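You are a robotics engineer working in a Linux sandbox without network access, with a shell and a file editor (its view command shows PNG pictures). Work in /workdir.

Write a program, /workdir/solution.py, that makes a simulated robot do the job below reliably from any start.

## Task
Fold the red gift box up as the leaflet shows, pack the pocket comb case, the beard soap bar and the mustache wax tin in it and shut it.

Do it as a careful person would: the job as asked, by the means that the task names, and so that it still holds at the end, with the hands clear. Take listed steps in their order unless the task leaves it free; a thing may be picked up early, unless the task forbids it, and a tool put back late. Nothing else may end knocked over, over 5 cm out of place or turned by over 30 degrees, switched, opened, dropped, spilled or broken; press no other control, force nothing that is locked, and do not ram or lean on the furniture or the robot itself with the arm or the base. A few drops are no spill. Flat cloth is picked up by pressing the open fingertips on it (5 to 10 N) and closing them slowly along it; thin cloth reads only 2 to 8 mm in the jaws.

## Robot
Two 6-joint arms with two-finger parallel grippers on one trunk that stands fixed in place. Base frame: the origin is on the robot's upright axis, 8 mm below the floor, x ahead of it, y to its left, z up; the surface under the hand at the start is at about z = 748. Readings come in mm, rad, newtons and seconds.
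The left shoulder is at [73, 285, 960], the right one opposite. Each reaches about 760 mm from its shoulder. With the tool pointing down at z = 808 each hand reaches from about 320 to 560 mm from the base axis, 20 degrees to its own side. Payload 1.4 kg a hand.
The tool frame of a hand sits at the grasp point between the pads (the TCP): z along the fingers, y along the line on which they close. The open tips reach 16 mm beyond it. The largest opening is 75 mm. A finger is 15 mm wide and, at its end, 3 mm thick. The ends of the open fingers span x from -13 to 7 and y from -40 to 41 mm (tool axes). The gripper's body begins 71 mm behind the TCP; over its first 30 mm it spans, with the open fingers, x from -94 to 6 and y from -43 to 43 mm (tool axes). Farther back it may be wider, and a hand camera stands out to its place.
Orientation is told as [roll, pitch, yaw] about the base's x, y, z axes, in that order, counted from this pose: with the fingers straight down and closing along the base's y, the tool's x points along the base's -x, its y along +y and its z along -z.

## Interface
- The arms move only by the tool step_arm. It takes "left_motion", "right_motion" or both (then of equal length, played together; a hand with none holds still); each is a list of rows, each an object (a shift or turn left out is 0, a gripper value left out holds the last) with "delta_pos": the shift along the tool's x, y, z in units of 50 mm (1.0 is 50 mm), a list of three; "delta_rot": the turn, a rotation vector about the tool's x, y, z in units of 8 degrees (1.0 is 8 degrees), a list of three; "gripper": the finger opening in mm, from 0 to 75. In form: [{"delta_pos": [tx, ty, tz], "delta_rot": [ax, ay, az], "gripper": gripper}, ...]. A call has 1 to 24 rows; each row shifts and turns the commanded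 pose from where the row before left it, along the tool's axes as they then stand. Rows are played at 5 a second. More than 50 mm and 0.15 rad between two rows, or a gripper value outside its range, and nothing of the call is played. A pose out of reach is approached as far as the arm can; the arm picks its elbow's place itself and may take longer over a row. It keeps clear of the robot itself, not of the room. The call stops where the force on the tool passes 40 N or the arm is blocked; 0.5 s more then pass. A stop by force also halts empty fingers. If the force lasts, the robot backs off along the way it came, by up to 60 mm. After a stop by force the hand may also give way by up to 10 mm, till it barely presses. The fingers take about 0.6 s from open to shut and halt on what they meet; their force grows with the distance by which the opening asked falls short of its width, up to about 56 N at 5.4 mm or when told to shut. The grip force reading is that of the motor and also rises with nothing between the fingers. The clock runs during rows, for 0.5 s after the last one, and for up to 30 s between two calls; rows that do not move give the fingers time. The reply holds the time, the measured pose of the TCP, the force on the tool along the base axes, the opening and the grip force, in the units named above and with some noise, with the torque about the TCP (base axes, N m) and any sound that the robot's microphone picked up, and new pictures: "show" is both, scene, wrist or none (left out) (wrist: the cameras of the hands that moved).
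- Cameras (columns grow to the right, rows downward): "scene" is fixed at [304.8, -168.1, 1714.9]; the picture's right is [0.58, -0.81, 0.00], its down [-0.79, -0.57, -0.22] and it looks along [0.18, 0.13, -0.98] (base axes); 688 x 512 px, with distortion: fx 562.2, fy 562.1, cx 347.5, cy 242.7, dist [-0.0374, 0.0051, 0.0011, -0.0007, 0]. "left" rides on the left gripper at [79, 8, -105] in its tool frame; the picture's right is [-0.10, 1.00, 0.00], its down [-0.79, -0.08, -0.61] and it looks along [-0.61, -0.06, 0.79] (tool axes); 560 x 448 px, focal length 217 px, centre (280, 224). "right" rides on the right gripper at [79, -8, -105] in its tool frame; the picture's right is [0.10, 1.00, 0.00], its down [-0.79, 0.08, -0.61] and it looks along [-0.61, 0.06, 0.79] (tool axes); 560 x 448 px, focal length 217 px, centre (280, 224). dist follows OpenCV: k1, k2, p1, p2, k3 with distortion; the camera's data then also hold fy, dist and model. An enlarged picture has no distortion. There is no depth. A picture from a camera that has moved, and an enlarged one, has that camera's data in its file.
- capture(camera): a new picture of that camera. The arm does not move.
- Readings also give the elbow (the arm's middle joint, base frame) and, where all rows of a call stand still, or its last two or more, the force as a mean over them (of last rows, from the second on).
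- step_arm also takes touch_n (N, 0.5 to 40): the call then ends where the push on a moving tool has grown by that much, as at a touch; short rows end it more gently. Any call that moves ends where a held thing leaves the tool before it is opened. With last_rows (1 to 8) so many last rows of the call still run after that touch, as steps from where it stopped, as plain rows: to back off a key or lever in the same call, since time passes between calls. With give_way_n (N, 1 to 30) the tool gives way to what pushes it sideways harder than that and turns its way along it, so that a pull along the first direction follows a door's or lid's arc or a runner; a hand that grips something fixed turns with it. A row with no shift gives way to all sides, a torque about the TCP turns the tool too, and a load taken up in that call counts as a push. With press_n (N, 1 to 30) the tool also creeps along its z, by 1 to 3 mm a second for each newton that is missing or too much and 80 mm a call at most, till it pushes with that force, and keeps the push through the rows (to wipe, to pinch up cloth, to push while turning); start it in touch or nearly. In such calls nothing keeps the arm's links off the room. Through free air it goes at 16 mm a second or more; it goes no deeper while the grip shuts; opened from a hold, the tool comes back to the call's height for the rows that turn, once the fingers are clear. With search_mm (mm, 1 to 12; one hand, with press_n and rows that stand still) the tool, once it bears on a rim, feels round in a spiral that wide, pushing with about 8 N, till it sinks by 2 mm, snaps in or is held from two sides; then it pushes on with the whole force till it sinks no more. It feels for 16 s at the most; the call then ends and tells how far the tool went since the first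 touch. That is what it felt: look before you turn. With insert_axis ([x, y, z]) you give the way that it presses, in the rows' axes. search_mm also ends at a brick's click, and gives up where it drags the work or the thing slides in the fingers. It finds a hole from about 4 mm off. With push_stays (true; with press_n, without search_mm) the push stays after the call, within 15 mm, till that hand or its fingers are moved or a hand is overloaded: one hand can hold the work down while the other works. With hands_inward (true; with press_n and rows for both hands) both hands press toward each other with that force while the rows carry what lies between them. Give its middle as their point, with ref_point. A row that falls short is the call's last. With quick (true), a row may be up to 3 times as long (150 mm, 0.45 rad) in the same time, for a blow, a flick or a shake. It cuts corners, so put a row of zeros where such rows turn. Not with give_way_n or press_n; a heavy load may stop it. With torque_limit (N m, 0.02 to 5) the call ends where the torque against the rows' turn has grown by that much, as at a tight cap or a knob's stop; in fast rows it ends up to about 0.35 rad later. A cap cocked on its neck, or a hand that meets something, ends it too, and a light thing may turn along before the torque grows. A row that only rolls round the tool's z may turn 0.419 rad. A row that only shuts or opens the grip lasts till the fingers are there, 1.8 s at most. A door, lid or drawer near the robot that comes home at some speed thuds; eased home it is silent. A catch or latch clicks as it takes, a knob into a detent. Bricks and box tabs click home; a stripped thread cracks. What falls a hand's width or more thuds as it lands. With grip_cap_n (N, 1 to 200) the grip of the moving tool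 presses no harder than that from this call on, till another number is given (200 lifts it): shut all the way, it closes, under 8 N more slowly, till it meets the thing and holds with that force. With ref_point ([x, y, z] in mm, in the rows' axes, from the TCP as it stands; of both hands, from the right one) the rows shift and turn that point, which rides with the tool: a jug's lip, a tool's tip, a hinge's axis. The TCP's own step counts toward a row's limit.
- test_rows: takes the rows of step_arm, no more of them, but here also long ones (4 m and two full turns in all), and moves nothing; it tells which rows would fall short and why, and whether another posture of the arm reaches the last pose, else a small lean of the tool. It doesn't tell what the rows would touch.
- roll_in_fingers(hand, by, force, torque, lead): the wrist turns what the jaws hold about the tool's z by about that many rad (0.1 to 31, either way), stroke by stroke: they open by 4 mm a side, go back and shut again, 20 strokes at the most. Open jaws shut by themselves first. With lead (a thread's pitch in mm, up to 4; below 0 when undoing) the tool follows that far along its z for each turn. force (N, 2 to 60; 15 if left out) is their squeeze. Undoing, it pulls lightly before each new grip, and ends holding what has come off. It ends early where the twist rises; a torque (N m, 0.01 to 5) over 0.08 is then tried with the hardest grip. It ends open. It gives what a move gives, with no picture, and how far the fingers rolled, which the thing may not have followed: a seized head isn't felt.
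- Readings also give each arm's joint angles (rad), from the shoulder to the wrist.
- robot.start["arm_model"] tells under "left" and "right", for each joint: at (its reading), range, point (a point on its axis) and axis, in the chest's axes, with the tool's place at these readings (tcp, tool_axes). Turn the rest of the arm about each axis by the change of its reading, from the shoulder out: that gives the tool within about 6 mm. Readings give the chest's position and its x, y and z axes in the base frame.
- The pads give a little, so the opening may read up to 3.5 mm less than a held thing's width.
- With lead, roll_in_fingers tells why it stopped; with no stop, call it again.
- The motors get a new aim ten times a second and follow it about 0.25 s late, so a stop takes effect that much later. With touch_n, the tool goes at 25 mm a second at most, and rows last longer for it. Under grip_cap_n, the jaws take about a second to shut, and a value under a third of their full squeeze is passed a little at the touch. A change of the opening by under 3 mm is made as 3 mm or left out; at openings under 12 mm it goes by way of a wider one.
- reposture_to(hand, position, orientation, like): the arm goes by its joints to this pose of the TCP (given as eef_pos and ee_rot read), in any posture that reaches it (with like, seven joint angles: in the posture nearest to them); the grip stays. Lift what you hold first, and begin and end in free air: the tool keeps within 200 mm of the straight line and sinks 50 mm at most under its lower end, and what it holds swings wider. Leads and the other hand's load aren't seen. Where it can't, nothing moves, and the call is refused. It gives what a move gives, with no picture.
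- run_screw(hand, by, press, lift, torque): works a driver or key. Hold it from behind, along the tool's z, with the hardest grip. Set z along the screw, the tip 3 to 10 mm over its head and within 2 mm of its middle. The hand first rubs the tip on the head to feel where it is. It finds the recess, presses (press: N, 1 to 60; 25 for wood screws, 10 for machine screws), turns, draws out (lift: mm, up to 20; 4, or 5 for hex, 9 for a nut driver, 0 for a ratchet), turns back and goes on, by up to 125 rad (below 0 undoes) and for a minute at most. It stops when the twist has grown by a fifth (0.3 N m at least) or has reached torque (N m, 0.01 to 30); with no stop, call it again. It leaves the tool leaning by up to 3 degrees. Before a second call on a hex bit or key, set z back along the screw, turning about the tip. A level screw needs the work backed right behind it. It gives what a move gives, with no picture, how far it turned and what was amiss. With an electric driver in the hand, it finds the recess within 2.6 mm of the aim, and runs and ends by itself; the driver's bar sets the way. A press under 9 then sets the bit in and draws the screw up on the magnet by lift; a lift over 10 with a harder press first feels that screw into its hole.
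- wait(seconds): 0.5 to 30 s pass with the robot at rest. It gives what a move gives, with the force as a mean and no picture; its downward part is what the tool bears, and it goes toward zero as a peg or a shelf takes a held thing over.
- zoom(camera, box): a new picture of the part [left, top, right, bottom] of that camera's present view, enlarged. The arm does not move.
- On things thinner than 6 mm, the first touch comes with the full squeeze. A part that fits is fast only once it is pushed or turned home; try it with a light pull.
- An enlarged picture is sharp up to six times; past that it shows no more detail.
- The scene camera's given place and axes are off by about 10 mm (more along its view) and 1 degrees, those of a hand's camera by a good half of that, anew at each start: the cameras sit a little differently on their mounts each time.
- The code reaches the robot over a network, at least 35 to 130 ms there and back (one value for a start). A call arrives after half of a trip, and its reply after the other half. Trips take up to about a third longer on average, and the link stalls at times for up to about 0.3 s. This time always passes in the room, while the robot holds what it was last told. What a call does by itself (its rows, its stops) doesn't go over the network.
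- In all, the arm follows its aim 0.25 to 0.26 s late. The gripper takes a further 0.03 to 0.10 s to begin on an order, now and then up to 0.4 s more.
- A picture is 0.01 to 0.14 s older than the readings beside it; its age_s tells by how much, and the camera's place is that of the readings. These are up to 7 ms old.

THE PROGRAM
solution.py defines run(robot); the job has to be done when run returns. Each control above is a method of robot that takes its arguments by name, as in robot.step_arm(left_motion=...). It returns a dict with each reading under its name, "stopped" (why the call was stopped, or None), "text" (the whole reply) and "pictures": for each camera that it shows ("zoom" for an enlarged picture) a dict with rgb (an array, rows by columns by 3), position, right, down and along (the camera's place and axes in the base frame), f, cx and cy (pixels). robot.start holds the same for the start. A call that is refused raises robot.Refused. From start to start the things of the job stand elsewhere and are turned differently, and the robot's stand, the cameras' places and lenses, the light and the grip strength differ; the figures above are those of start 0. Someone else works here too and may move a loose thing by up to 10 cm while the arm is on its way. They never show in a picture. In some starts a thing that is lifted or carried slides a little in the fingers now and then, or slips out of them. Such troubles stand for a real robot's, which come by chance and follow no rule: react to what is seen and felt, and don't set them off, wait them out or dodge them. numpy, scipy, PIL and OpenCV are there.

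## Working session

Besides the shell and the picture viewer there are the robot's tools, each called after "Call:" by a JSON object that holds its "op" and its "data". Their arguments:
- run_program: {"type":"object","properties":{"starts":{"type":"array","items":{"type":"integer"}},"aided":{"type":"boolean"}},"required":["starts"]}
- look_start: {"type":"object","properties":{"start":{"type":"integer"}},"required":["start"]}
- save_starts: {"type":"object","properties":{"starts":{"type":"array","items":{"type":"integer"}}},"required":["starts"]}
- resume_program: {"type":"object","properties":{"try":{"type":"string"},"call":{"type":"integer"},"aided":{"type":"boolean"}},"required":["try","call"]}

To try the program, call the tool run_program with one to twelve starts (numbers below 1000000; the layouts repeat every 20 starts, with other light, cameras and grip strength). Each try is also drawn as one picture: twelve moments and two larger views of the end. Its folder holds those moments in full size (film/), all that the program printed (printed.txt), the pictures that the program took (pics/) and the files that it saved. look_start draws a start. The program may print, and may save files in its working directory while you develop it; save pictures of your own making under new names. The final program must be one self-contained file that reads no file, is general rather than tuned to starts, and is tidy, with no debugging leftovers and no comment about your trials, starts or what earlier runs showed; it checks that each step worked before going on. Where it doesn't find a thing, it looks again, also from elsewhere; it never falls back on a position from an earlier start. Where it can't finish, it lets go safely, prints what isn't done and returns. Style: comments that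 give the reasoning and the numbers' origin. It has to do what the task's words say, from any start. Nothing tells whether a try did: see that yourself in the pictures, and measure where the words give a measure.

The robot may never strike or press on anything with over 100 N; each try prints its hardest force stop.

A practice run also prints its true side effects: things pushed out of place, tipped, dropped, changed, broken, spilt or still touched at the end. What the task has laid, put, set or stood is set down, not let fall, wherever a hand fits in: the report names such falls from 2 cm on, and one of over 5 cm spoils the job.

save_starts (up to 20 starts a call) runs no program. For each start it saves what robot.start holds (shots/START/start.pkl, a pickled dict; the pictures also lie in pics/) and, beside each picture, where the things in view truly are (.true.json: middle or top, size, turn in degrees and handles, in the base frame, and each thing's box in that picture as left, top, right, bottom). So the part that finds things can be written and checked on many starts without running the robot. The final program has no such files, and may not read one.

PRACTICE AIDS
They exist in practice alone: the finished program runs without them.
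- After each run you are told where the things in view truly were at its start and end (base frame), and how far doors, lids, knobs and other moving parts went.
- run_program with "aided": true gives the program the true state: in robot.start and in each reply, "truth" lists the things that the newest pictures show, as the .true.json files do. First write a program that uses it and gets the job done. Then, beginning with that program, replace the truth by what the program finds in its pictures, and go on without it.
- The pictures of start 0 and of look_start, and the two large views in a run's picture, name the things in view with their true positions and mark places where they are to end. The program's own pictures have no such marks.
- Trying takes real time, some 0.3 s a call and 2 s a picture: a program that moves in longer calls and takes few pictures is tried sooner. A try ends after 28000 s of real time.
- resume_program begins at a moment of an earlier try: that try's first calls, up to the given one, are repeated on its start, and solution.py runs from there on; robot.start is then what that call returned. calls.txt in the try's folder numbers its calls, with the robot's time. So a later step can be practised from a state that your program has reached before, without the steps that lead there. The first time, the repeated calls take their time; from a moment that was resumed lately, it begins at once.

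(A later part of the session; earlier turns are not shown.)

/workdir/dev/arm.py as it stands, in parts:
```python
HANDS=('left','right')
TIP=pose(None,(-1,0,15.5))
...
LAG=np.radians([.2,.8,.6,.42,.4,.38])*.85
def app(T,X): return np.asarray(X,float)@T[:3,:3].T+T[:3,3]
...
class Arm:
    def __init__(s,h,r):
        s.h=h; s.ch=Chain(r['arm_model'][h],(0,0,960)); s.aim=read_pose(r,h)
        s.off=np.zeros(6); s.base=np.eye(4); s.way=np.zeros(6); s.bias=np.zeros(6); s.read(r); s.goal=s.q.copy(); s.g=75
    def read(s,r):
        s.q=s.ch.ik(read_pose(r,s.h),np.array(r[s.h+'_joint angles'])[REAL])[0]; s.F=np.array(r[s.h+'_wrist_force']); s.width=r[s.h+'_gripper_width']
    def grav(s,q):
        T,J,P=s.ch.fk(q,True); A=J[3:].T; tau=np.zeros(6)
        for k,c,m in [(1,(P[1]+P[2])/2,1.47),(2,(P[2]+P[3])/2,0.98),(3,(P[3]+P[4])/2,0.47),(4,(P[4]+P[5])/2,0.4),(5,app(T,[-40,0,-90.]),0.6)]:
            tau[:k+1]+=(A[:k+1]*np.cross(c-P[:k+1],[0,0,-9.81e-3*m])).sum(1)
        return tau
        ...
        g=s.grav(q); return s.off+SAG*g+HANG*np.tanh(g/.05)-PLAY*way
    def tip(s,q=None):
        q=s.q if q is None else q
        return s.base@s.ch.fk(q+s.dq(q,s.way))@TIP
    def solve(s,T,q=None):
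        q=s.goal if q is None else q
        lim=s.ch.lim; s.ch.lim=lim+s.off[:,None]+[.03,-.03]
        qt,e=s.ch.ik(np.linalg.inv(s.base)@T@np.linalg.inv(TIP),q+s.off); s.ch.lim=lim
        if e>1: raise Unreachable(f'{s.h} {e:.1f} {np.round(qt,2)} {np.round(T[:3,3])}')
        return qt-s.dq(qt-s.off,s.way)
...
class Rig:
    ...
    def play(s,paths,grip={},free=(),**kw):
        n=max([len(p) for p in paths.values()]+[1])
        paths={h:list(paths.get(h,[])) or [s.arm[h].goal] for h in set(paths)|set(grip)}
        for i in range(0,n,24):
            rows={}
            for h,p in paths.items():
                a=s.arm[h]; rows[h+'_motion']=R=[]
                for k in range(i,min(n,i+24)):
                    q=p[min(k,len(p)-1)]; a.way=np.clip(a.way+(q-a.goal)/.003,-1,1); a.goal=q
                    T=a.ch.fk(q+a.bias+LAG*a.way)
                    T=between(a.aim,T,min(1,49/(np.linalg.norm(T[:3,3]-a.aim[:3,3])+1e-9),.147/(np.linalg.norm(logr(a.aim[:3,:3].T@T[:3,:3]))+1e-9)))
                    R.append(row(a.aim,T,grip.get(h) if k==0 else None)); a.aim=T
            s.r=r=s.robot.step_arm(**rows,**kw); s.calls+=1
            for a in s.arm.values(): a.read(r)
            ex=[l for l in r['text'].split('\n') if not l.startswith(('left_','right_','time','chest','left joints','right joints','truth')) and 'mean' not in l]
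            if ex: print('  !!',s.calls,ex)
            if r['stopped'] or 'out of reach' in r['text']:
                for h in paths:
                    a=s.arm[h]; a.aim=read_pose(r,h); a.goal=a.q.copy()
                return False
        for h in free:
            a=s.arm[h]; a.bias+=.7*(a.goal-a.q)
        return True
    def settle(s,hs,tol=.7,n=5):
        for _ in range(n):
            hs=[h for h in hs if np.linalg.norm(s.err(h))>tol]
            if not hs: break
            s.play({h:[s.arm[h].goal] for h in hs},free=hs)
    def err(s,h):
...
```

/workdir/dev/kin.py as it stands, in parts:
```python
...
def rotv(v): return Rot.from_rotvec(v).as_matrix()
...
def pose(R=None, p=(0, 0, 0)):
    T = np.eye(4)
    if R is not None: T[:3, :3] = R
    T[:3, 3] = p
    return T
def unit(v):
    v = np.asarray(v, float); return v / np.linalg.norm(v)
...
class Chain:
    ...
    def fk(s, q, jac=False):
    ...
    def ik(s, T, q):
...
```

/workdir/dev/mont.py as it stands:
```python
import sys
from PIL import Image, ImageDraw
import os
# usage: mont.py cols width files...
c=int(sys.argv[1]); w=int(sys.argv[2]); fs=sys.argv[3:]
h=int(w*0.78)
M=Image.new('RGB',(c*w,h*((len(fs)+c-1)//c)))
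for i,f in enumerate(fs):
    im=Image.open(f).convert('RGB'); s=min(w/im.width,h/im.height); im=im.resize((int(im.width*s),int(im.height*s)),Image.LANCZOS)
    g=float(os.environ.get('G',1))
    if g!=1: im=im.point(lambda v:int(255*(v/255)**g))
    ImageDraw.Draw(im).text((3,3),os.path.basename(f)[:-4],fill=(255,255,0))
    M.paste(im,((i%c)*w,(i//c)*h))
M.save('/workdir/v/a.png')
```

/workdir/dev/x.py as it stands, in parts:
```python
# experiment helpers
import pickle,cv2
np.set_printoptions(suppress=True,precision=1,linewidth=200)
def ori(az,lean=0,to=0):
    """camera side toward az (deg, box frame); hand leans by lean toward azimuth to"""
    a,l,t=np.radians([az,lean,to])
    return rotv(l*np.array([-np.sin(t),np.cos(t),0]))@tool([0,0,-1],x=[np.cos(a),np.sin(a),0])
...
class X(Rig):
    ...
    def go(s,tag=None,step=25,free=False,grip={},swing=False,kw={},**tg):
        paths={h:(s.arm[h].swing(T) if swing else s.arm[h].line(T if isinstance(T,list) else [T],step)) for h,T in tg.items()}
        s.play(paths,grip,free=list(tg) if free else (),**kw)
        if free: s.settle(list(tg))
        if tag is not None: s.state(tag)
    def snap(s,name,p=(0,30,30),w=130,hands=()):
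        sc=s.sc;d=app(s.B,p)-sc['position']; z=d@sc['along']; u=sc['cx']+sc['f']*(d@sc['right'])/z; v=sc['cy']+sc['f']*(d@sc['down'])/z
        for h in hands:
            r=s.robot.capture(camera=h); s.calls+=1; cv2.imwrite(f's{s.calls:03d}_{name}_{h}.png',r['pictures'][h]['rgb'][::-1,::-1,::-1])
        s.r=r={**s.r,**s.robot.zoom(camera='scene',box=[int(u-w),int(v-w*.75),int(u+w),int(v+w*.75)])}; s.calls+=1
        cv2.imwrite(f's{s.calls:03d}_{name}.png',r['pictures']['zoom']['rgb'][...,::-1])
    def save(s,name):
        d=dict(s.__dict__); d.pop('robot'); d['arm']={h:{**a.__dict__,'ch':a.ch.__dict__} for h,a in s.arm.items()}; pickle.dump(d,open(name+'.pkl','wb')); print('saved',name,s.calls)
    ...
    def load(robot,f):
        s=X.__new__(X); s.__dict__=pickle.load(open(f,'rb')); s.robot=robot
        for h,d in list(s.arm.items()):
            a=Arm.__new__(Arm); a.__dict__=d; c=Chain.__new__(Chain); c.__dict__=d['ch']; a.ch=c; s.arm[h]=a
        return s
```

Call:
{"op": "run_program", "data": {"starts": [2]}}

```text
start 2: the program ran to its end; ended at 61 s after 57 calls; force stops 0; side effects: none; picture: runs/007_start2/film.png
truly, at the start (base frame, mm): red gift box middle [294.0, -11.0, 740.0], turned -96.0 degrees; pocket comb case middle [451.0, -274.0, 747.0], turned 103.0 degrees; red gift box inside top [298.0, -12.0, 741.0], turned -96.0 degrees; beard soap bar middle [376.0, -442.0, 749.0], turned -41.0 degrees; mustache wax tin middle [416.0, 338.0, 748.0], turned 178.0 degrees; red gift box front wall middle [210.0, -2.0, 740.0], turned to 0.0 degrees (shut 90.0, open 0.0); red gift box left outer wall middle [306.0, 106.0, 740.0], turned to -0.0 degrees (shut 90.0, open 0.0); red gift box left front ear middle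 [223.0, 107.0, 740.0], turned to -0.0 degrees (shut 90.0, open 0.0); red gift box left wall top middle [310.0, 137.0, 740.0], turned to 0.0 degrees (shut 90.0, open 0.0); red gift box right wall top middle [279.0, -159.0, 740.0], turned to 0.0 degrees (shut 90.0, open 0.0); red gift box right inner wall middle [276.0, -190.0, 740.0], turned to 0.0 degrees (shut 90.0, open 0.0); red gift box back wall middle [379.0, -20.0, 740.0], turned to -0.0 degrees (shut 90.0, open 0.0); red gift box right outer wall middle [282.0, -128.0, 740.0], turned to -0.0 degrees (shut 90.0, open 0.0); red gift box left back ear middle [389.0, 90.0, 740.0], turned to 0.0 degrees (shut 90.0, open 0.0); red gift box left inner wall middle [313.0, 167.0, 740.0], turned to 0.0 degrees (shut 90.0, open 0.0); red gift box right back ear middle [366.0, -130.0, 740.0], turned to 0.0 degrees (shut 90.0, open 0.0)
truly, at the end (base frame, mm): red gift box middle [291.0, 7.0, 740.0], turned -94.0 degrees; pocket comb case middle [451.0, -274.0, 747.0], turned 103.0 degrees; red gift box inside top [295.0, 6.0, 741.0], turned -94.0 degrees; beard soap bar middle [376.0, -442.0, 749.0], turned -41.0 degrees; mustache wax tin middle [416.0, 338.0, 748.0], turned 178.0 degrees; red gift box back wall middle [376.0, 1.0, 740.0], turned to -0.0 degrees (shut 90.0, open 0.0); red gift box lid middle [460.0, -5.0, 740.0], turned to 0.0 degrees (shut 90.0, open 0.0); red gift box right back ear middle [367.0, -110.0, 740.0], turned to 0.0 degrees (shut 90.0, open 0.0); red gift box right lid wing middle [454.0, -107.0, 740.0], turned to 0.0 degrees (shut 90.0, open 0.0); red gift box right outer wall middle [283.0, -111.0, 740.0], turned to -0.0 degrees (shut 90.0, open 0.0); red gift box left back ear middle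 [382.0, 111.0, 740.0], turned to 0.0 degrees (shut 90.0, open 0.0); red gift box left lid wing middle [468.0, 96.0, 740.0], turned to 0.0 degrees (shut 90.0, open 0.0); red gift box tuck flap middle [540.0, -11.0, 740.0], turned to 0.0 degrees (shut 90.0, open 0.0); red gift box right wall top middle [281.0, -142.0, 740.0], turned to 0.0 degrees (shut 90.0, open 0.0); red gift box left outer wall middle [299.0, 124.0, 740.0], turned to -0.0 degrees (shut 90.0, open 0.0); red gift box right inner wall middle [279.0, -173.0, 740.0], turned to 0.0 degrees (shut 90.0, open 0.0)
truly, parts that move: red gift box front wall turns from 90 (shut) to 0 (open) degrees: 0 at the start, 0 to 0 on the way, 0 at the end; red gift box left outer wall turns from 90 (shut) to 0 (open) degrees: -0 at the start, -0 to -0 on the way, -0 at the end; red gift box left front ear turns from 90 (shut) to 0 (open) degrees: -0 at the start, -0 to -0 on the way, -0 at the end; red gift box left wall top turns from 90 (shut) to 0 (open) degrees: 0 at the start, 0 to 0 on the way, 0 at the end; red gift box right wall top turns from 90 (shut) to 0 (open) degrees: 0 at the start, 0 to 0 on the way, 0 at the end; red gift box right inner wall turns from 90 (shut) to 0 (open) degrees: 0 at the start, 0 to 0 on the way, 0 at the end; red gift box back wall turns from 90 (shut) to 0 (open) degrees: -0 at the start, -0 to -0 on the way, -0 at the end; red gift box right outer wall turns from 90 (shut) to 0 (open) degrees: -0 at the start, -0 to -0 on the way, -0 at the end
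  !! 2 ['stops so far: 1', 'stopped in row 1 (left hand): the arm was blocked (arm near the other arm); the commanded pose is now the measured one']
  !! 3 ['stops so far: 1']
  !! 4 ['stops so far: 1']
  !! 5 ['stops so far: 1']
  !! 6 ['stops so far: 1']
  !! 7 ['stops so far: 1']
  !! 8 ['stops so far: 1']
  !! 9 ['stops so far: 1']
  !! 10 ['stops so far: 1']
  !! 11 ['stops so far: 1']
  !! 12 ['stops so far: 1']
  !! 13 ['stops so far: 1']
  !! 14 ['stops so far: 1']
  !! 15 ['stops so far: 1']
  !! 16 ['stops so far: 1']
  !! 17 ['stops so far: 1']
  !! 18 ['stops so far: 1']
  !! 19 ['stops so far: 1']
  !! 20 ['stops so far: 1']
  !! 21 ['stops so far: 1']
  !! 22 ['stops so far: 1']
  !! 23 ['stops so far: 1']
  !! 24 ['stops so far: 1']
  !! 25 ['stops so far: 1']
  !! 26 ['stops so far: 1']
  !! 27 ['stops so far: 1']
  !! 28 ['stops so far: 1']
  !! 29 ['stops so far: 1']
  !! 30 ['stops so far: 1']
  !! 31 ['stops so far: 1']
  !! 32 ['stops so far: 1']
  !! 33 ['stops so far: 1']
  !! 34 ['stops so far: 1']
  !! 35 ['stops so far: 1']
  !! 36 ['stops so far: 1']
  !! 37 ['stops so far: 1']
  !! 38 ['stops so far: 1']
  !! 39 ['stops so far: 1']
  !! 40 ['stops so far: 1']
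  !! 41 ['stops so far: 1']
  !! 42 ['stops so far: 1']
  !! 43 ['stops so far: 1']
  !! 44 ['stops so far: 1']
```

```bash
cd /workdir/runs/007*; cat o.txt; echo; cat o2.txt
```

```text
  3.0  1  0.00  0.00 -0.00  0.00  0.00  0.00  0.00  0.00 -0.00  0.00  0.00  0.00
  0.0  1  0.01 -0.09 -0.14 -0.14 -0.05  0.06 -0.04  0.03  0.05  0.04 -0.11 -0.04
  0.2  1  0.16  0.14  0.12  0.12  0.18  0.21  0.12  0.31  0.48  0.23  0.05  0.12
  0.2  1  0.22  0.35  0.36  0.20  0.43  0.45  0.28  0.43  0.67  0.07  0.27  0.29
  0.2  1  0.28  0.50  0.47  0.32  0.43  0.39  0.41  0.63  0.85  0.37  0.50  0.53
  0.2  1  0.48  0.70  0.67  0.52  0.63  0.59  0.49  0.81  0.99  0.44  0.56  0.67
 -0.3  1  0.18  0.40  0.37  0.22  0.33  0.29  0.30  0.56  0.72  0.24  0.29  0.42
 -0.3  1  0.10  0.17  0.23  0.08  0.18  0.09  0.08  0.19  0.27  0.19  0.06  0.08
 -0.3  1 -0.19 -0.10  0.03 -0.11 -0.22 -0.25 -0.20  0.01  0.15  0.03 -0.34 -0.20
 -0.3  1 -0.15 -0.20  0.10 -0.08 -0.15 -0.21  0.01 -0.19 -0.05 -0.14 -0.13 -0.22
 -0.3  1 -0.12 -0.18  0.06 -0.37 -0.19  0.22  0.11 -0.28 -0.37 -0.44 -0.12 -0.30
 -0.3  1 -0.09  0.10  0.51  0.06 -0.16  0.14  0.12 -0.17  0.02 -0.17 -0.16 -0.29
 -0.3  1 -0.23 -0.16  0.09 -0.30 -0.29 -0.11  0.09 -0.27 -0.12 -0.33 -0.21 -0.27
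 -0.3  1 -0.15  0.24  0.48  0.12 -0.24 -0.15  0.07 -0.14 -0.00 -0.21 -0.32 -0.19
 -0.3  1 -0.08  0.21  0.46  0.04 -0.31 -0.14  0.11  0.06  0.18 -0.12 -0.13 -0.16
  0.3  1  0.12  0.47  0.90  0.36 -0.08  0.18  0.35  0.44  0.59  0.32  0.21  0.19
  0.3  1  0.24  0.70  0.73  0.00  0.22  0.36  0.46  0.71  0.92  0.41  0.43  0.42
  0.3  1  0.45  1.01  1.04  0.41  0.57  0.57  0.56  0.97  1.15  0.62  0.47  0.58
  0.3  1  0.20  1.20  0.97  0.34  0.44  0.44  0.54  1.17  1.10  0.60  0.56  0.79
  0.3  1  0.29  1.46  0.90  0.41  0.79  0.64  0.63  1.46  1.39  0.88  0.69  0.54
  0.3  1  0.41  1.24  0.75  0.18  0.86  0.76  0.50  1.38  1.17  0.61  0.57  0.66
  0.3  1  0.38  1.71  1.28  0.63  0.96  0.84  0.64  1.73  1.57  1.08  0.89  0.79
  0.3  1  0.38  1.53  1.10  0.34  0.87  0.61  0.50  1.52  1.28  0.76  0.62  0.66
  0.3  1  0.51  1.72  1.20  0.60  1.07  0.74  0.44  1.42  1.27  0.79  0.72  0.84
 -3.0  1 -0.17 -0.05  0.26 -0.17 -0.14 -0.17  0.04 -0.03  0.27  0.01 -0.03 -0.12
  3.0  1  0.39  1.70  1.06  0.31  0.57  0.40  0.66  1.63  1.41  0.63  0.57  0.66
 -3.0 10 -0.21 -0.02 -0.01 -0.48 -0.40 -0.38  0.16  0.16  0.31 -0.19 -0.03 -0.00
  3.0 10  0.38  1.27  0.79  0.26  0.91  0.72  0.60  1.40  1.12  0.75  0.84  0.71
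 -8.0  3 -0.25 -0.04 -0.31 -0.70 -0.41 -0.45 -0.14 -0.08  0.13 -0.07 -0.44 -0.17
  8.0  3  0.31  1.96  1.81  0.82  0.82  0.60  0.65  1.53  1.62  0.91  0.68  0.71
(270, 0, 0, 10, 0) [378.6  -5.6 775.7] right hand would fall short: row 21, 22, 23, 24 (row 21: the arm would meet the robot's body; short by 8.0 mm and 0.0 rad; no clear posture reaches the last pose from her
(270, 0, 0, 10, 200) [ 361.5 -213.6  774.4] right hand would fall short: row 17, 18, 19, 20, 21, 22, 23, 24 (row 17: the arm would meet the robot's body; short by 6.0 mm and 0.0 rad; no clear posture reaches the la
(270, 0, 0, 60, 0) [381.1  -7.4 826.4] right hand would fall short: row 21, 22, 23, 24 (row 21: the arm would meet the robot's body; short by 4.0 mm and 0.0 rad; no clear posture reaches the last pose from her
(270, 0, 0, 60, 200) [ 362.  -213.3  824.6] right hand would fall short: row 19, 20, 21, 22, 23, 24 (row 19: the arm would meet the robot's body; short by 4.0 mm and 0.0 rad; no clear posture reaches the last pose 
(270, 30, 270, 20, 0) [370.7  -4.4 790.7] right hand would fall short: row 6, 7, 8, 9, 10, 11, 12, 13, 14, 15, 16, 17, 18, 19, 20, 21, 22, 23, 24 (row 6: the arm would meet the robot's body; short by 6.0 mm and 0
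(270, 30, 270, 20, 200) [ 352.9 -210.9  791.6] right hand would fall short: row 4, 5, 6, 7, 8, 9, 10, 11, 12, 13, 14, 15, 16, 17, 18, 19, 20, 21, 22, 23, 24 (row 4: the arm would meet the robot's body; short by 5.0 mm
(0, 0, 0, 10, 0) [379.1  -6.6 776.4] right hand would fall short: row 18, 19, 20, 21, 22, 23, 24 (row 18: the arm would meet the robot's body; short by 7.0 mm and 0.0 rad; no clear posture reaches the last p
(0, 0, 0, 10, 200) [ 360.3 -211.9  776.2] right hand would fall short: row 16, 17, 18, 19, 20, 21, 22, 23, 24 (row 16: the arm would meet the robot's body; short by 8.0 mm and 0.0 rad; no clear posture reaches th
(0, 30, 270, 20, 0) [367.4  -5.4 788.8] right hand would fall short: row 14, 15, 16, 17, 18, 19, 20, 21, 22, 23, 24 (row 14: the arm would meet the robot's body; short by 10.0 mm and 0.0 rad; no clear posture r
(0, 30, 270, 20, 200) [ 349.  -209.4  791.3] right hand would fall short: row 12, 13, 14, 15, 16, 17, 18, 19, 20, 21, 22, 23, 24 (row 12: the arm would meet the robot's body; short by 10.0 mm and 0.0 rad; no clear p
(0, 50, 270, 20, 0) [359.1  -7.3 786.2] right hand would fall short: row 8, 9, 10, 11, 12, 13, 14, 15, 16, 17, 18, 19, 20, 21, 22, 23, 24 (row 8: the arm would meet the robot's body; short by 9.0 mm and 0.0 rad
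(0, 50, 270, 20, 200) [ 338.6 -210.9  790.1] right hand would fall short: row 5, 6, 7, 8, 9, 10, 11, 12, 13, 14, 15, 16, 17, 18, 19, 20, 21, 22, 23, 24 (row 5: the arm would meet the robot's body; short by 4.0 mm an
(60, 0, 0, 10, 0) [379.3  -6.4 779.3] right hand would fall short: row 12, 13, 14, 15, 16, 17, 18, 19, 20, 21, 22, 23, 24 (row 12: the arm would meet the robot's body; short by 5.0 mm and 0.0 rad; no clear po
right 13.5 [ 0.4  0.3  2.3  0.5  1.6 -2. ] [ 363. -219.  759.]
right hand would fall short: row 12, 13, 14, 15, 16, 17, 18, 19, 20, 21, 22, 23, 24 (row 12: the arm would meet the robot's body; short by 5.0 mm and 0.0 rad; no clear posture reaches the last pose from here)
```

```bash
cd /workdir/dev
python3 - <<'E'
s=open('arm.py').read()
s=s.replace("s.bias=np.zeros(6); s.read(r)","s.fr=np.c_[np.zeros(6),np.zeros(6),LAG]; s.cov=np.tile(np.diag(np.radians([.5,.05,.12])**2),(6,1,1)); s.read(r); s.g0=s.grav(s.q)")
s=s.replace("    def tip(s,q=None):","""    def feat(s,q): return np.c_[np.ones(6),(s.grav(q)-s.g0)*[1,1,1,8,8,0],s.way]
    def learn(s,q0):
        f=s.feat(s.q); e=s.ch.ik(s.aim,s.q)[0]-s.q-(f*s.fr).sum(1)
        for j in range(6):
            if abs(s.q[j]-q0[j])>.012 and .9<abs(s.way[j])<1.1:
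                P=s.cov[j]; P[0,0]+=np.radians(.05)**2; k=P@f[j]/(f[j]@P@f[j]+np.radians(.2)**2); s.fr[j]+=k*e[j]; P-=np.outer(k,f[j]@P)
    def tip(s,q=None):""")
s=s.replace("a.way=np.clip(a.way+(q-a.goal)/.003,-1,1); a.goal=q","d=q-a.goal; a.way=a.way+(np.sign(d)-a.way)*np.minimum(1,np.abs(d)/.004); a.goal=q")
s=s.replace("T=a.ch.fk(q+a.bias+LAG*a.way)","T=a.ch.fk(q+(a.feat(q)*a.fr).sum(1))")
s=s.replace("        for i in range(0,n,24):","        q0={h:s.arm[h].q for h in HANDS}\n        for i in range(0,n,24):")
s=s.replace("a=s.arm[h]; a.bias+=.7*(a.goal-a.q)","s.arm[h].learn(q0[h])")
s=s.replace("            s.play({h:[s.arm[h].goal] for h in hs},free=hs)","""            for h in hs:
                a=s.arm[h]; e=a.goal-a.q; sg=np.sign(e)
                a.way=np.where(np.abs(e)<np.radians([.1,.15,.15,.2,.2,.4]),a.way,np.where(a.way*sg>.5,a.way+.7*e/a.fr[:,2],.8*sg))
            s.play({h:[s.arm[h].goal] for h in hs})""")
s=s.replace("tol=.7,n=5","tol=1.,n=4").replace("'truth'))","'truth','stops so'))").replace("*.85","")
open('arm.py','w').write(s)
s=open('x.py').read()
s=s.replace("import pickle,cv2\n","import pickle,cv2,builtins\ndef print(*a): builtins.print(*a,file=open('o.txt','a'))\n")
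open('x.py','w').write(s)
E
cat > e3.py <<'E'
GEO=pickle.load(open('/workdir/dev/truthgeo.pkl','rb'))[0]
def trueB(x):
    X_=[];Y=[]
    for t in x.r['truth']:
        n=t['name'][13:]
        if t['name']=='red gift box': X_.append([0,0]);Y.append(t['centre'][:2]); yaw=t['yaw']
        if n in ('front wall','back wall','left outer wall','right outer wall'): X_.append(GEO[n+':pivot']);Y.append(t['pivot'][:2])
    X_=np.array(X_);Y=np.array(Y);a=X_-X_.mean(0);b=Y-Y.mean(0)
    an=np.arctan2((a[:,0]*b[:,1]-a[:,1]*b[:,0]).sum()+3000*np.sin(np.radians(yaw)),(a*b).sum()+3000*np.cos(np.radians(yaw)));R=rotv([0,0,an])
    x.B=pose(R,np.r_[Y.mean(0)-R[:2,:2]@X_.mean(0),x.B[2,3]]); print('B',x.B[:3,3],np.degrees(an))
def run(robot):
    x=X(robot,2); P=x.P
    RL=ori(270)
    x.go(swing=True,free=True,left=P([0,50,80],RL),right=P([330,100,120],ori(300)),grip=dict(left=75,right=0),kw=dict(show='both'))
    x.go('hover',free=True,left=P([0,50,10],RL))
    x.go('press',step=5,left=P([0,50,-6],RL))
    x.B=pose(rotv([0,0,-np.pi/2]),[360,0,x.B[2,3]])
    x.go('drag',step=8,left=P([0,50,-6],RL))
    x.go('up',left=P([0,50,40],RL)); trueB(x)
    RL=ori(220,20,200); RR=ori(270,0,0)
    x.go('hover',free=True,left=[P([0,0,40],RL),P([0,0,8],RL)],right=[P([213,0,40],RR),P([213,0,8],RR)],grip=dict(left=0))
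    x.go('z',step=4,left=P([0,0,-10],RL),right=P([213,0,-3],RR))
    x.save('a')
    for u in (205,200,195):
        x.go('u%d'%u,right=P([u,0,-3],RR))
    for u,z in ((195,-1),(195,1),(195,3),(195,6),(195,10),(195,20),(190,30)):
        x.go('lift%d'%z,step=3,right=P([u,0,z],RR))
    x.snap('lift',hands=['right'])
    x.save('b')
E
cat kin.py arm.py x.py e3.py > ../solution.py
```

```text
(no output)
```

Call:
{"op": "run_program", "data": {"starts": [2], "aided": true}}

```text
start 2: the program ran to its end; ended at 31 s after 31 calls; force stops 0; side effects: gift box is still touched; picture: runs/008_start2/film.png
truly, at the start (base frame, mm): red gift box middle [294.0, -11.0, 740.0], turned -96.0 degrees; pocket comb case middle [451.0, -274.0, 747.0], turned 103.0 degrees; red gift box inside top [298.0, -12.0, 741.0], turned -96.0 degrees; beard soap bar middle [376.0, -442.0, 749.0], turned -41.0 degrees; mustache wax tin middle [416.0, 338.0, 748.0], turned 178.0 degrees; red gift box front wall middle [210.0, -2.0, 740.0], turned to 0.0 degrees (shut 90.0, open 0.0); red gift box left outer wall middle [306.0, 106.0, 740.0], turned to -0.0 degrees (shut 90.0, open 0.0); red gift box left front ear middle [223.0, 107.0, 740.0], turned to -0.0 degrees (shut 90.0, open 0.0); red gift box left wall top middle [310.0, 137.0, 740.0], turned to 0.0 degrees (shut 90.0, open 0.0); red gift box right wall top middle [279.0, -159.0, 740.0], turned to 0.0 degrees (shut 90.0, open 0.0); red gift box right inner wall middle [276.0, -190.0, 740.0], turned to 0.0 degrees (shut 90.0, open 0.0); red gift box back wall middle [379.0, -20.0, 740.0], turned to -0.0 degrees (shut 90.0, open 0.0); red gift box right outer wall middle [282.0, -128.0, 740.0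], turned to -0.0 degrees (shut 90.0, open 0.0); red gift box left back ear middle [389.0, 90.0, 740.0], turned to 0.0 degrees (shut 90.0, open 0.0); red gift box left inner wall middle [313.0, 167.0, 740.0], turned to 0.0 degrees (shut 90.0, open 0.0); red gift box right back ear middle [366.0, -130.0, 740.0], turned to 0.0 degrees (shut 90.0, open 0.0)
truly, at the end (base frame, mm): red gift box middle [338.0, 1.0, 740.0], turned -95.0 degrees; pocket comb case middle [451.0, -274.0, 747.0], turned 103.0 degrees; red gift box inside top [342.0, 1.0, 741.0], turned -95.0 degrees; beard soap bar middle [376.0, -442.0, 749.0], turned -41.0 degrees; mustache wax tin middle [416.0, 338.0, 748.0], turned 178.0 degrees; red gift box right inner wall middle [323.0, -178.0, 741.0], turned to 0.6 degrees (shut 90.0, open 0.0); red gift box right wall top middle [325.0, -147.0, 740.0], turned to 0.5 degrees (shut 90.0, open 0.0); red gift box front wall middle [253.0, 8.0, 740.0], turned to 0.0 degrees (shut 90.0, open 0.0); red gift box right outer wall middle [328.0, -116.0, 740.0], turned to 0.0 degrees (shut 90.0, open 0.0); red gift box back wall middle [423.0, -6.0, 740.0], turned to 0.0 degrees (shut 90.0, open 0.0); red gift box left outer wall middle [348.0, 118.0, 740.0], turned to 0.0 degrees (shut 90.0, open 0.0); red gift box right back ear middle [411.0, -116.0, 740.0], turned to 0.0 degrees (shut 90.0, open 0.0); red gift box right front ear middle [245.0, -102.0, 740.0], turned to 0.0 degrees (shut 90.0, open 0.0); red gift box left front ear middle [264.0, 118.0, 740.0], turned to 0.0 degrees (shut 90.0, open 0.0); red gift box left back ear middle [430.0, 104.0, 740.0], turned to 0.0 degrees (shut 90.0, open 0.0); red gift box left wall top middle [351.0, 149.0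, 740.0], turned to -0.0 degrees (shut 90.0, open 0.0)
truly, parts that move: red gift box front wall turns from 90 (shut) to 0 (open) degrees: 0 at the start, 0 to 0 on the way, 0 at the end; red gift box left outer wall turns from 90 (shut) to 0 (open) degrees: -0 at the start, -0 to -0 on the way, 0 at the end; red gift box left front ear turns from 90 (shut) to 0 (open) degrees: -0 at the start, -0 to -0 on the way, 0 at the end; red gift box left wall top turns from 90 (shut) to 0 (open) degrees: 0 at the start, 0 to 0 on the way, -0 at the end; red gift box right wall top turns from 90 (shut) to 0 (open) degrees: 0 at the start, 0 to 4.4 on the way, 0.5 at the end; red gift box right inner wall turns from 90 (shut) to 0 (open) degrees: 0 at the start, 0 to 4.1 on the way, 0.6 at the end; red gift box back wall turns from 90 (shut) to 0 (open) degrees: -0 at the start, -0 to -0 on the way, 0 at the end; red gift box right outer wall turns from 90 (shut) to 0 (open) degrees: -0 at the start, -0 to 5.2 on the way, 0 at the end
```

```bash
cd /workdir/runs/008*; cat o.txt
```

```text
10 hover L[ 0.6 48.9  9.2] F[1 2 0] R[331.2  99.5 119.7] F[-1 -1 -1] box[0 0 1] y-96 t0
11 press L[ 1.3 50.6  1.2] F[ 0 -1  4] R[331.2  99.5 119.7] F[ 0  0 -1] box[0 0 1] y-96 t0
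12 drag L[ 1.  43.5  0.8] F[-2 -3  2] R[351.   -1.  119.7] F[-1  0 -1] box[ -1 -23   1] y-95 t0
13 up L[-1.3 46.9 37.2] F[ 2  2 -1] R[351.   -1.  119.7] F[ 1  0 -2] box[ -1 -22   1] y-95 t0
B [337.7   1.  739. ] -94.94562064451046
18 hover L[-0.9 -0.7  8.3] F[1 0 0] R[212.2   1.    8.3] F[-1  0  1] box[0 0 1] y-95 t0
19 z L[-0.1  1.1  3.3] F[-1 -1  8] R[212.6  -0.9   0.3] F[0 0 3] box[0 0 1] y-95 t0
saved a 19
20 u205 L[-0.1  1.2  3.4] F[-1 -1  7] R[211.7  -1.1   0.4] F[2 0 3] box[0 0 1] y-95 t0
21 u200 L[-0.   1.1  3.4] F[-1 -1  8] R[211.2  -1.5   0.4] F[4 0 6] box[0 0 1] y-95 t0
22 u195 L[-0.   1.1  3.4] F[-1 -1  7] R[209.9  -1.4   0.2] F[4 0 3] box[0 0 1] y-95 t0
23 lift-1 L[-0.   1.1  3.4] F[-2 -2  8] R[208.   -1.9   0.8] F[3 0 0] box[0 0 1] y-95 t0
24 lift1 L[-0.   1.1  3.4] F[-1 -2  8] R[208.   -1.3   2.2] F[2 0 0] box[0 0 1] y-95 t0 Riw=0 Row=0 Rwt=0
25 lift3 L[-0.   1.1  3.4] F[-1 -1  8] R[208.1  -1.5   3.2] F[ 2  0 -1] box[0 0 1] y-95 t0 Riw=0 Row=0 Rwt=0
26 lift6 L[-0.   1.1  3.4] F[-2 -1  7] R[207.6  -1.7   7.1] F[ 3  0 -1] box[0 0 1] y-95 t0 Riw=1 Row=1 Rwt=1
27 lift10 L[-0.   1.1  3.4] F[-2 -2  8] R[207.4  -1.5  11.2] F[ 2  1 -1] box[0 0 1] y-95 t0 Riw=2 Row=2 Rwt=2
28 lift20 L[-0.   1.1  3.4] F[-1 -2  8] R[206.   -1.5  21. ] F[3 1 0] box[0 0 1] y-95 t0 Riw=4 Row=5 Rwt=4
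29 lift30 L[-0.   1.1  3.4] F[-2 -2  8] R[190.8   2.5  31.2] F[1 0 0] box[0 0 1] y-95 t0 Riw=0 Rwt=0
saved b 31
```

```bash
cd /workdir/dev && cat > box.py <<'E'
def mirror(P): return [(-u,v) for u,v in P[::-1]]
def both(P): return P+mirror(P)
EAR=[(86,58),(133.5,58),(137.4,62),(137.4,96.3),(112.5,110.3),(86,112)]
PANELS={'base':(None,None,None,both([(88.3,-56),(88.3,56)])),
 'front':('base',(0,-56),(-1,0),[(0,-102.6),(7.6,-105.8),(10.8,-113.4),(86,-113.4),(86,-56),(-86,-56),(-86,-113.4),(-10.8,-113.4),(-7.6,-105.8)]),
 'back':('base',(0,56),(1,0),both([(86,56),(86,114.3)])),
 'lid':('back',(0,114.3),(1,0),both([(80,114.3),(80,223.7)])),
 'tuck':('lid',(0,223.7),(1,0),both([(75.7,223.7),(75.7,253.5),(74.1,261.9),(69.2,269.2),(62.2,273.9),(53.8,275.6)]))}
for h,k in (('left',-1),('right',1)):
    for n,par,u,P in [('front ear','front',86,[(a,-b) for a,b in EAR[::-1]]),('back ear','back',86,EAR),
        ('outer','base',88.3,[(88.3,-56.7),(146.4,-56.7),(146.4,56.7),(88.3,56.7)]),
        ('top',h+' outer',146.4,[(146.4,-53.7),(151,-53.5),(151,53.5),(146.4,53.7)]),
        ('inner',h+' top',151,[(151,-53.5),(206.8,-50.7),(206.8,50.7),(151,53.5)]),
        ('wing','lid',80,[(80,116),(86.6,116.8),(95.9,120.9),(104.2,127.1),(113,136.6),(121.5,148.5),(129.5,162.1),(129.5,201),(80,218.6)])]:
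        PANELS[h+' '+n]=(par,(k*u,0),(0,-k),P if k>0 else mirror(P))
def fold(ang):
    T={}
    for n,(par,p,a,_) in PANELS.items():
        if par is None: T[n]=np.eye(4); continue
        R=rotv(np.r_[a,0]*np.radians(ang.get(n,0))); p=np.r_[p,1.]
        T[n]=T[par]@pose(R,p-R@p)
    return T
E
cat > viz.py <<'E'
import sys,pickle,cv2
sys.path.insert(0,'/workdir/dev')
from kin import *
from scipy.spatial import ConvexHull
for f in ('arm','x','box'): exec(open(f'/workdir/dev/{f}.py').read())
del print
ST=pickle.load(open('/workdir/shots/2/start.pkl','rb'))
ARM={h:Arm(h,ST) for h in HANDS}
SEC=[(0,-7,7,0,3),(30,-33,7,1.2,10),(57,-57,7,2.5,21),(73,-90,7,3,29),(80,-93,7,3,29)]
def cyl(a,b,r):
    d=unit(b-a);e=unit(np.cross(d,[.3,.5,.81]));f=np.cross(d,e)
    return np.array([p+r*(e*np.cos(t)+f*np.sin(t)) for p in (a,b) for t in np.arange(10)*np.pi/5])
def bx(lo,hi): return np.array([[x,y,z] for x in (lo[0],hi[0]) for y in (lo[1],hi[1]) for z in (lo[2],hi[2])],float)
def hand(T,g,h):
    H=[]
    for s in (1,-1):
        for A in zip(SEC,SEC[1:]): H.append(np.array([[x,s*(g/2+y),-d] for d,x0,x1,y0,y1 in A for x in (x0,x1) for y in (y0,y1)],float))
    s=1 if h=='left' else -1
    H+=[bx((-93,-43,-102),(7,43,-80)),cyl(np.array([-43,0,-102.]),np.array([-43,0,-160.]),29),bx((-20,s*8-5,-132),(80,s*8+5,-122)),bx((75,s*9-12,-143),(102,s*9+12,-115))]
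    return [app(T,p) for p in H]
def links(h,q):
    T,J,P=ARM[h].ch.fk(q,True);A=J[3:].T; w=app(T,[-44,0,-167.]); d=unit(P[4]-w)
    return [cyl(w-d*32,w+d*85,31),cyl(P[3]-A[3]*38,P[3]+A[3]*38,33),cyl(P[3],w+d*45,28),cyl(P[2],P[3],30),cyl(P[1],P[2],35)]
def panels(B,ang):
    F=fold(ang); return {n:app(B@F[n],[(u,v,z) for u,v in PANELS[n][3] for z in (0,2)]) for n in PANELS}
def dist(A,Bp):
    x=A[0]-Bp[0]
    for _ in range(60):
        s=A[np.argmin(A@x)]-Bp[np.argmax(Bp@x)]; d=x-s; gap=x@d
        if gap<1e-2*np.linalg.norm(x)*10 or x@x<.25: break
        x=x-min(1,gap/(d@d))*d
    return np.linalg.norm(x)
def mind(As,Bs):
    c=lambda P:(P.mean(0),np.linalg.norm(P-P.mean(0),axis=1).max())
    ca=[c(a) for a in As];cb=[c(b) for b in Bs];best=(1e9,)
    for l,i,j in sorted((np.linalg.norm(a[0]-b[0])-a[1]-b[1],i,j) for i,a in enumerate(ca) for j,b in enumerate(cb)):
        if l>best[0]: break
        best=min(best,(round(float(dist(As[i],Bs[j])),1),i,j))
    return best
def render(objs,c,az,el,sc=1.3,W=520,H=420):
    az,el=np.radians([az,el]); e=np.array([np.cos(az)*np.cos(el),np.sin(az)*np.cos(el),np.sin(el)]); r=np.array([-np.sin(az),np.cos(az),0]); u=np.cross(e,r)
    im=np.full((H,W,3),225,np.uint8);Z=np.full((H,W),-1e9); yy,xx=np.mgrid[:H,:W]
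    for P,col in objs:
        Q=np.c_[W/2+sc*(P-c)@r,H/2-sc*(P-c)@u,sc*(P-c)@e]; hl=ConvexHull(Q,qhull_options='QJ')
        for t,n in zip(hl.simplices,hl.equations):
            if n[2]<.02: continue
            x0,y0=np.clip(Q[t,:2].min(0).astype(int),0,[W,H]);x1,y1=np.clip(Q[t,:2].max(0).astype(int)+2,0,[W,H])
            if x1<=x0 or y1<=y0: continue
            m=np.zeros((y1-y0,x1-x0),np.uint8);cv2.fillConvexPoly(m,np.round(Q[t,:2]-[x0,y0]).astype(np.int32),1); sl=np.s_[y0:y1,x0:x1]
            z=np.clip(-(n[0]*xx[sl]+n[1]*yy[sl]+n[3])/n[2],Q[t,2].min(),Q[t,2].max());m=(m>0)&(z>Z[sl]);Z[sl][m]=z[m]
            im[sl][m]=np.array(col)*(.6+.4*(n[:3]@unit([.4,-.6,.7])))
    return im
def scene(B,ang,name='',views=((200,25),(180,89)),**hs):
    objs=[(P,(60,60,230) if 'ear' not in n and 'wing' not in n else (60,150,250)) for n,P in panels(B,ang).items()];parts={};txt=name
    for h,(T,g) in hs.items():
        a=ARM[h]; T=B@T; q,e=a.ch.ik(T@np.linalg.inv(TIP),a.ch.q0*[1,1,1,1,1,0]); parts[h]=hand(T,g,h)+links(h,q)
        objs+=[(P,(200,130,90) if h=='left' else (110,190,110)) for P in parts[h]]
        mg=np.minimum(q-a.ch.lim[:,0],a.ch.lim[:,1]-q)
        txt+=f' | {h[0]} ik{e:.0f} j{mg.argmin()+1}:{np.degrees(mg.min()):.0f} low{min(P[:,2].min() for P in parts[h][1:4]+parts[h][5:])-B[2,3]:.0f} body{mind(parts[h][:-2],[bx((-150,-400,890),(120,400,919))])[0]:.0f}'
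    if len(parts)==2: txt+=f' gap{mind(parts["left"],parts["right"])}'
    print(txt)
    im=np.hstack([render(objs,app(B,[0,20,70]),*v) for v in views]) if views else None
    if views: cv2.putText(im,name,(5,15),0,.5,(0,0,0))
    return im
def show(ims,c=2):
    while len(ims)%c: ims.append(ims[0]*0)
    cv2.imwrite('/workdir/v/a.png',np.vstack([np.hstack(ims[i:i+c]) for i in range(0,len(ims),c)]))
def BB(x,y,yaw=-90): return pose(rotv([0,0,np.radians(yaw)]),[x,y,740])
E
python3 - <<'E'
from viz import *
B=BB(294,-11,-96)
hs={}
for h,T in (('left',pose(ori(220),[-120,90,100])),('right',pose(ori(320),[120,90,100]))):
    a=ARM[h];q=a.solve(B@T)+np.radians(3)*np.array([1,1,-1,1,1,1]);hs[h]=(np.linalg.inv(B)@a.tip(q),0)
ims=[scene(B,{},'stop',**hs)]
for az,ln,to,z,xx in [(270,0,0,20,178),(270,0,0,70,175),(270,30,270,35,317),(0,0,0,20,206),(0,30,270,33,237),(0,50,270,30,288),(60,0,0,23,264)]:
    B=BB(xx,-6,-96); scene(B,{},str((az,ln)),views=(),right=(pose(ori(az,ln,to),[0,0,z+15])@TIP,0))
B=BB(360,0)
ims.append(scene(B,{},'a',left=(pose(ori(250,30,170),[-60,20,2]),0),right=(pose(ori(0,15,270),[50,-80,10]),75)))
show(ims,1)
E
```

```text
stop | l ik0 j4:24 low122 body215 | r ik0 j4:30 low123 body179 gap(0.5, 12, 12)
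(270, 0) | r ik0 j6:51 low50 body5
(270, 0) | r ik0 j4:45 low100 body15
(270, 30) | r ik0 j6:61 low60 body72
(0, 0) | r ik0 j4:51 low50 body66
(0, 30) | r ik0 j5:58 low56 body27
(0, 50) | r ik0 j5:39 low47 body30
(60, 0) | r ik0 j6:36 low52 body64
a | l ik0 j5:59 low22 body182 | r ik0 j3:56 low27 body82 gap(49.6, 8, 6)
```

View /workdir/v/a.png

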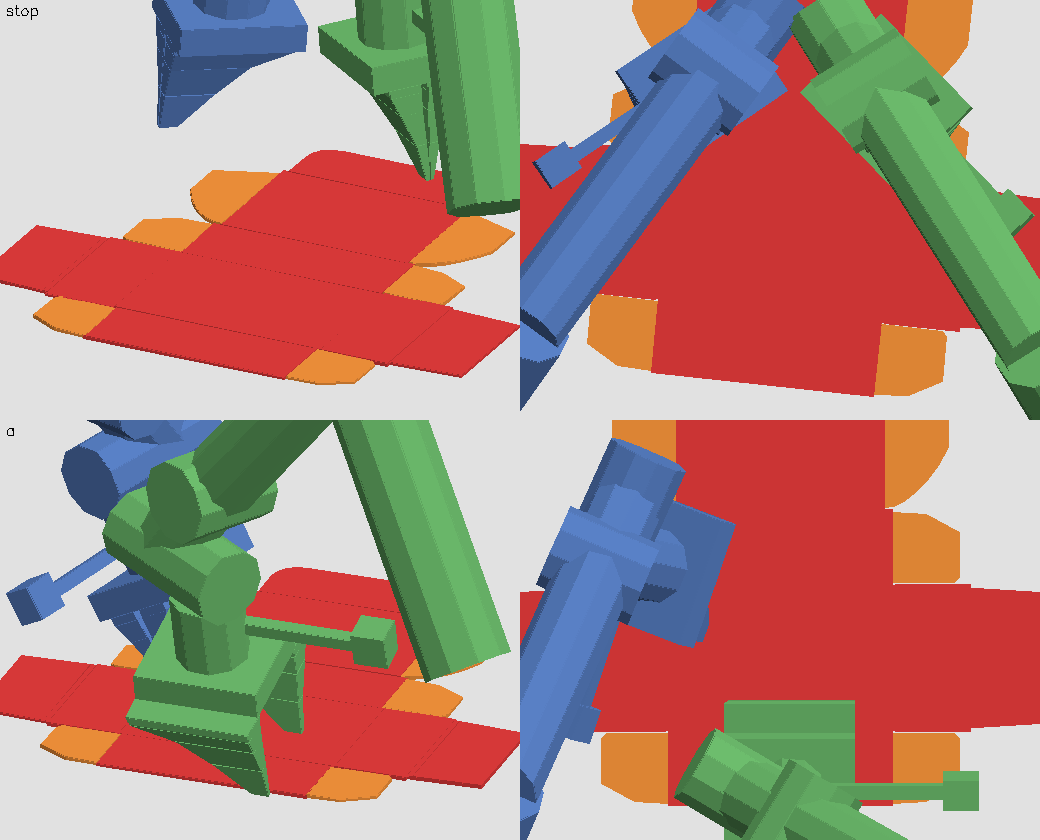

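```bash
cd /workdir/dev && python3 - <<'E'
s=open('e3.py').read()
open('x.py','a').write(s[:s.index('def run')]+'''
def at(p,R,off=(0,0,0)):
    return pose(R,np.asarray(p,float)-R@np.asarray(off,float))
''')
E
cat > e5.py <<'E'
def run(robot):
    x=X.load(robot,'/workdir/runs/008_start2/b.pkl'); P=x.P
    RL=ori(250,30,170); RR=ori(0,15,270); g=40
    off=np.array([0,g/2*np.sign(RR[1,1])*-1,0])
    Q=lambda v,z,R=RR:x.B@at([50,v,z],R,off)
    x.go(left=P([0,0,20],ori(220,20,200)))
    x.go('hover',free=True,left=[P([-60,20,20],RL),P([-60,20,8],RL)],right=[Q(-118,30),Q(-118,8)],grip=dict(right=g),kw=dict(show='wrist'))
    x.go('z',step=4,left=P([-60,20,-10],RL),right=Q(-118,-3))
    x.save('a')
    x.go('pre',step=5,right=Q(-100,-3))
    for v,z in ((-100,-1),(-100,1),(-100,4),(-100,8),(-98,14),(-96,20),(-92,28),(-86,34)):
        x.go('lift%d'%z,step=3,right=Q(v,z))
        if z in (8,20,34): x.snap('lift',hands=['left'])
    x.save('b')
E
cat kin.py arm.py x.py e5.py > ../solution.py
```

```text
(no output)
```

Call:
{"op": "resume_program", "data": {"try": "runs/008_start2", "call": 31, "aided": true}}

```text
start 2: the program ran to its end; ended at 47 s after 18 calls; force stops 0; side effects: none; picture: runs/009_start2/film.png
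truly, at the start (base frame, mm): red gift box middle [294.0, -11.0, 740.0], turned -96.0 degrees; pocket comb case middle [451.0, -274.0, 747.0], turned 103.0 degrees; red gift box inside top [298.0, -12.0, 741.0], turned -96.0 degrees; beard soap bar middle [376.0, -442.0, 749.0], turned -41.0 degrees; mustache wax tin middle [416.0, 338.0, 748.0], turned 178.0 degrees; red gift box front wall middle [210.0, -2.0, 740.0], turned to 0.0 degrees (shut 90.0, open 0.0); red gift box left outer wall middle [306.0, 106.0, 740.0], turned to -0.0 degrees (shut 90.0, open 0.0); red gift box left front ear middle [223.0, 107.0, 740.0], turned to -0.0 degrees (shut 90.0, open 0.0); red gift box left wall top middle [310.0, 137.0, 740.0], turned to 0.0 degrees (shut 90.0, open 0.0); red gift box right wall top middle [279.0, -159.0, 740.0], turned to 0.0 degrees (shut 90.0, open 0.0); red gift box right inner wall middle [276.0, -190.0, 740.0], turned to 0.0 degrees (shut 90.0, open 0.0); red gift box back wall middle [379.0, -20.0, 740.0], turned to -0.0 degrees (shut 90.0, open 0.0); red gift box right outer wall middle [282.0, -128.0, 740.0], turned to -0.0 degrees (shut 90.0, open 0.0); red gift box left back ear middle [389.0, 90.0, 740.0], turned to 0.0 degrees (shut 90.0, open 0.0); red gift box left inner wall middle [313.0, 167.0, 740.0], turned to 0.0 degrees (shut 90.0, open 0.0); red gift box right back ear middle [366.0, -130.0, 740.0], turned to 0.0 degrees (shut 90.0, open 0.0)
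truly, at the end (base frame, mm): red gift box middle [340.0, 1.0, 740.0], turned -95.0 degrees; pocket comb case middle [451.0, -274.0, 747.0], turned 103.0 degrees; red gift box inside top [344.0, 1.0, 741.0], turned -95.0 degrees; beard soap bar middle [376.0, -442.0, 749.0], turned -41.0 degrees; mustache wax tin middle [416.0, 338.0, 748.0], turned 178.0 degrees; red gift box left outer wall middle [349.0, 118.0, 740.0], turned to 0.0 degrees (shut 90.0, open 0.0); red gift box front wall middle [255.0, 8.0, 740.0], turned to -0.0 degrees (shut 90.0, open 0.0); red gift box left wall top middle [352.0, 149.0, 740.0], turned to -0.0 degrees (shut 90.0, open 0.0); red gift box right front ear middle [248.0, -102.0, 740.0], turned to 0.0 degrees (shut 90.0, open 0.0); red gift box left back ear middle [432.0, 104.0, 740.0], turned to 0.0 degrees (shut 90.0, open 0.0); red gift box back wall middle [425.0, -6.0, 740.0], turned to -0.0 degrees (shut 90.0, open 0.0); red gift box left front ear middle [266.0, 118.0, 740.0], turned to 0.0 degrees (shut 90.0, open 0.0); red gift box left inner wall middle [355.0, 180.0, 740.0], turned to -0.0 degrees (shut 90.0, open 0.0); red gift box right outer wall middle [330.0, -116.0, 740.0], turned to 0.0 degrees (shut 90.0, open 0.0); red gift box right wall top middle [328.0, -147.0, 740.0], turned to 0.5 degrees (shut 90.0, open 0.0); red gift box right inner wall middle [325.0, -178.0, 741.0], turned to 0.6 degrees (shut 90.0, open 0.0)
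truly, parts that move: red gift box front wall turns from 90 (shut) to 0 (open) degrees: 0 at the start, 0 to 0 on the way, -0 at the end; red gift box left outer wall turns from 90 (shut) to 0 (open) degrees: -0 at the start, -0 to -0 on the way, 0 at the end; red gift box left front ear turns from 90 (shut) to 0 (open) degrees: -0 at the start, -0 to -0 on the way, 0 at the end; red gift box left wall top turns from 90 (shut) to 0 (open) degrees: 0 at the start, 0 to 0 on the way, -0 at the end; red gift box right wall top turns from 90 (shut) to 0 (open) degrees: 0 at the start, 0 to 4.4 on the way, 0.5 at the end; red gift box right inner wall turns from 90 (shut) to 0 (open) degrees: 0 at the start, 0 to 4.1 on the way, 0.6 at the end; red gift box back wall turns from 90 (shut) to 0 (open) degrees: -0 at the start, -0 to -0 on the way, -0 at the end; red gift box right outer wall turns from 90 (shut) to 0 (open) degrees: -0 at the start, -0 to 5.2 on the way, 0 at the end
```

```bash
cd /workdir; cat > dev/last.sh <<'E'
d=$(ls -d /workdir/runs/* | tail -1); echo $d; cat $d/o.txt; ls $d/s*.png >/dev/null 2>&1 && G=0.7 python3 /workdir/dev/mont.py ${1:-4} ${2:-400} $d/s*.png
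E
sh dev/last.sh 3 450
```

```text
/workdir/runs/009_start2
  !! 33 ["right hand out of reach, approached as far as the arm can: row 14 (row 14: the arm would meet the robot's body; short by 6.0 mm and 0.052 rad)"]
33 hover L[-60.9  15.5   7.6] F[0 0 0] R[ 52.5 -95.4  34.8] F[0 1 0] box[0 0 1] y-95 t0 Rwt=0
  !! 34 ["right hand out of reach, approached as far as the arm can: row 1 (row 1: the arm would meet the robot's body; short by 7.0 mm and 0.017 rad)", "stopped in row 1 (right hand): the arm was blocked (arm near the robot's body); the commanded pose is now the measured one"]
34 z L[-60.7  14.2   6.7] F[1 0 0] R[ 52.4 -95.3  34.8] F[0 0 0] box[0 0 1] y-95 t0 Rwt=0
saved a 34
35 pre L[-60.7  14.2   6.7] F[1 0 0] R[ 51.6 -85.3   7.7] F[ 1 -2  8] box[0 0 1] y-95 t0 Riw=0 Rwt=0
36 lift-1 L[-60.6  14.2   6.7] F[0 1 0] R[ 52.2 -81.5   8.1] F[ 0 -1  1] box[0 2 1] y-95 t0 Riw=0 Rwt=0
37 lift1 L[-60.7  14.2   6.7] F[-1  0  0] R[ 52.2 -81.3   8.4] F[-1  0 -1] box[0 2 1] y-95 t0 Riw=0 Rwt=0
38 lift4 L[-60.7  14.2   6.7] F[-1  1  0] R[ 51.  -80.4   9.7] F[-1  0  0] box[0 2 1] y-95 t0 Riw=0 Rwt=0
39 lift8 L[-60.7  14.2   6.7] F[1 1 0] R[ 49.6 -79.9  13.9] F[-1 -1 -1] box[0 2 1] y-95 t0 Riw=0 Rwt=0
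42 lift14 L[-60.7  14.2   6.7] F[ 1  0 -1] R[ 48.1 -78.1  20.4] F[ 0  0 -1] box[0 2 1] y-95 t0 Riw=0 Rwt=0
43 lift20 L[-60.7  14.2   6.7] F[0 1 1] R[ 49.2 -76.9  26. ] F[ 0  0 -1] box[0 2 1] y-95 t0 Riw=0 Rwt=0
46 lift28 L[-60.7  14.2   6.7] F[ 0 -2  0] R[ 48.7 -72.2  34.1] F[-1 -1  0] box[0 2 1] y-95 t0 Riw=0 Rwt=0
47 lift34 L[-60.7  14.2   6.7] F[-1  0  0] R[ 48.8 -67.1  40.9] F[-1  0  0] box[0 2 1] y-95 t0 Riw=0 Rwt=0
saved b 49
```

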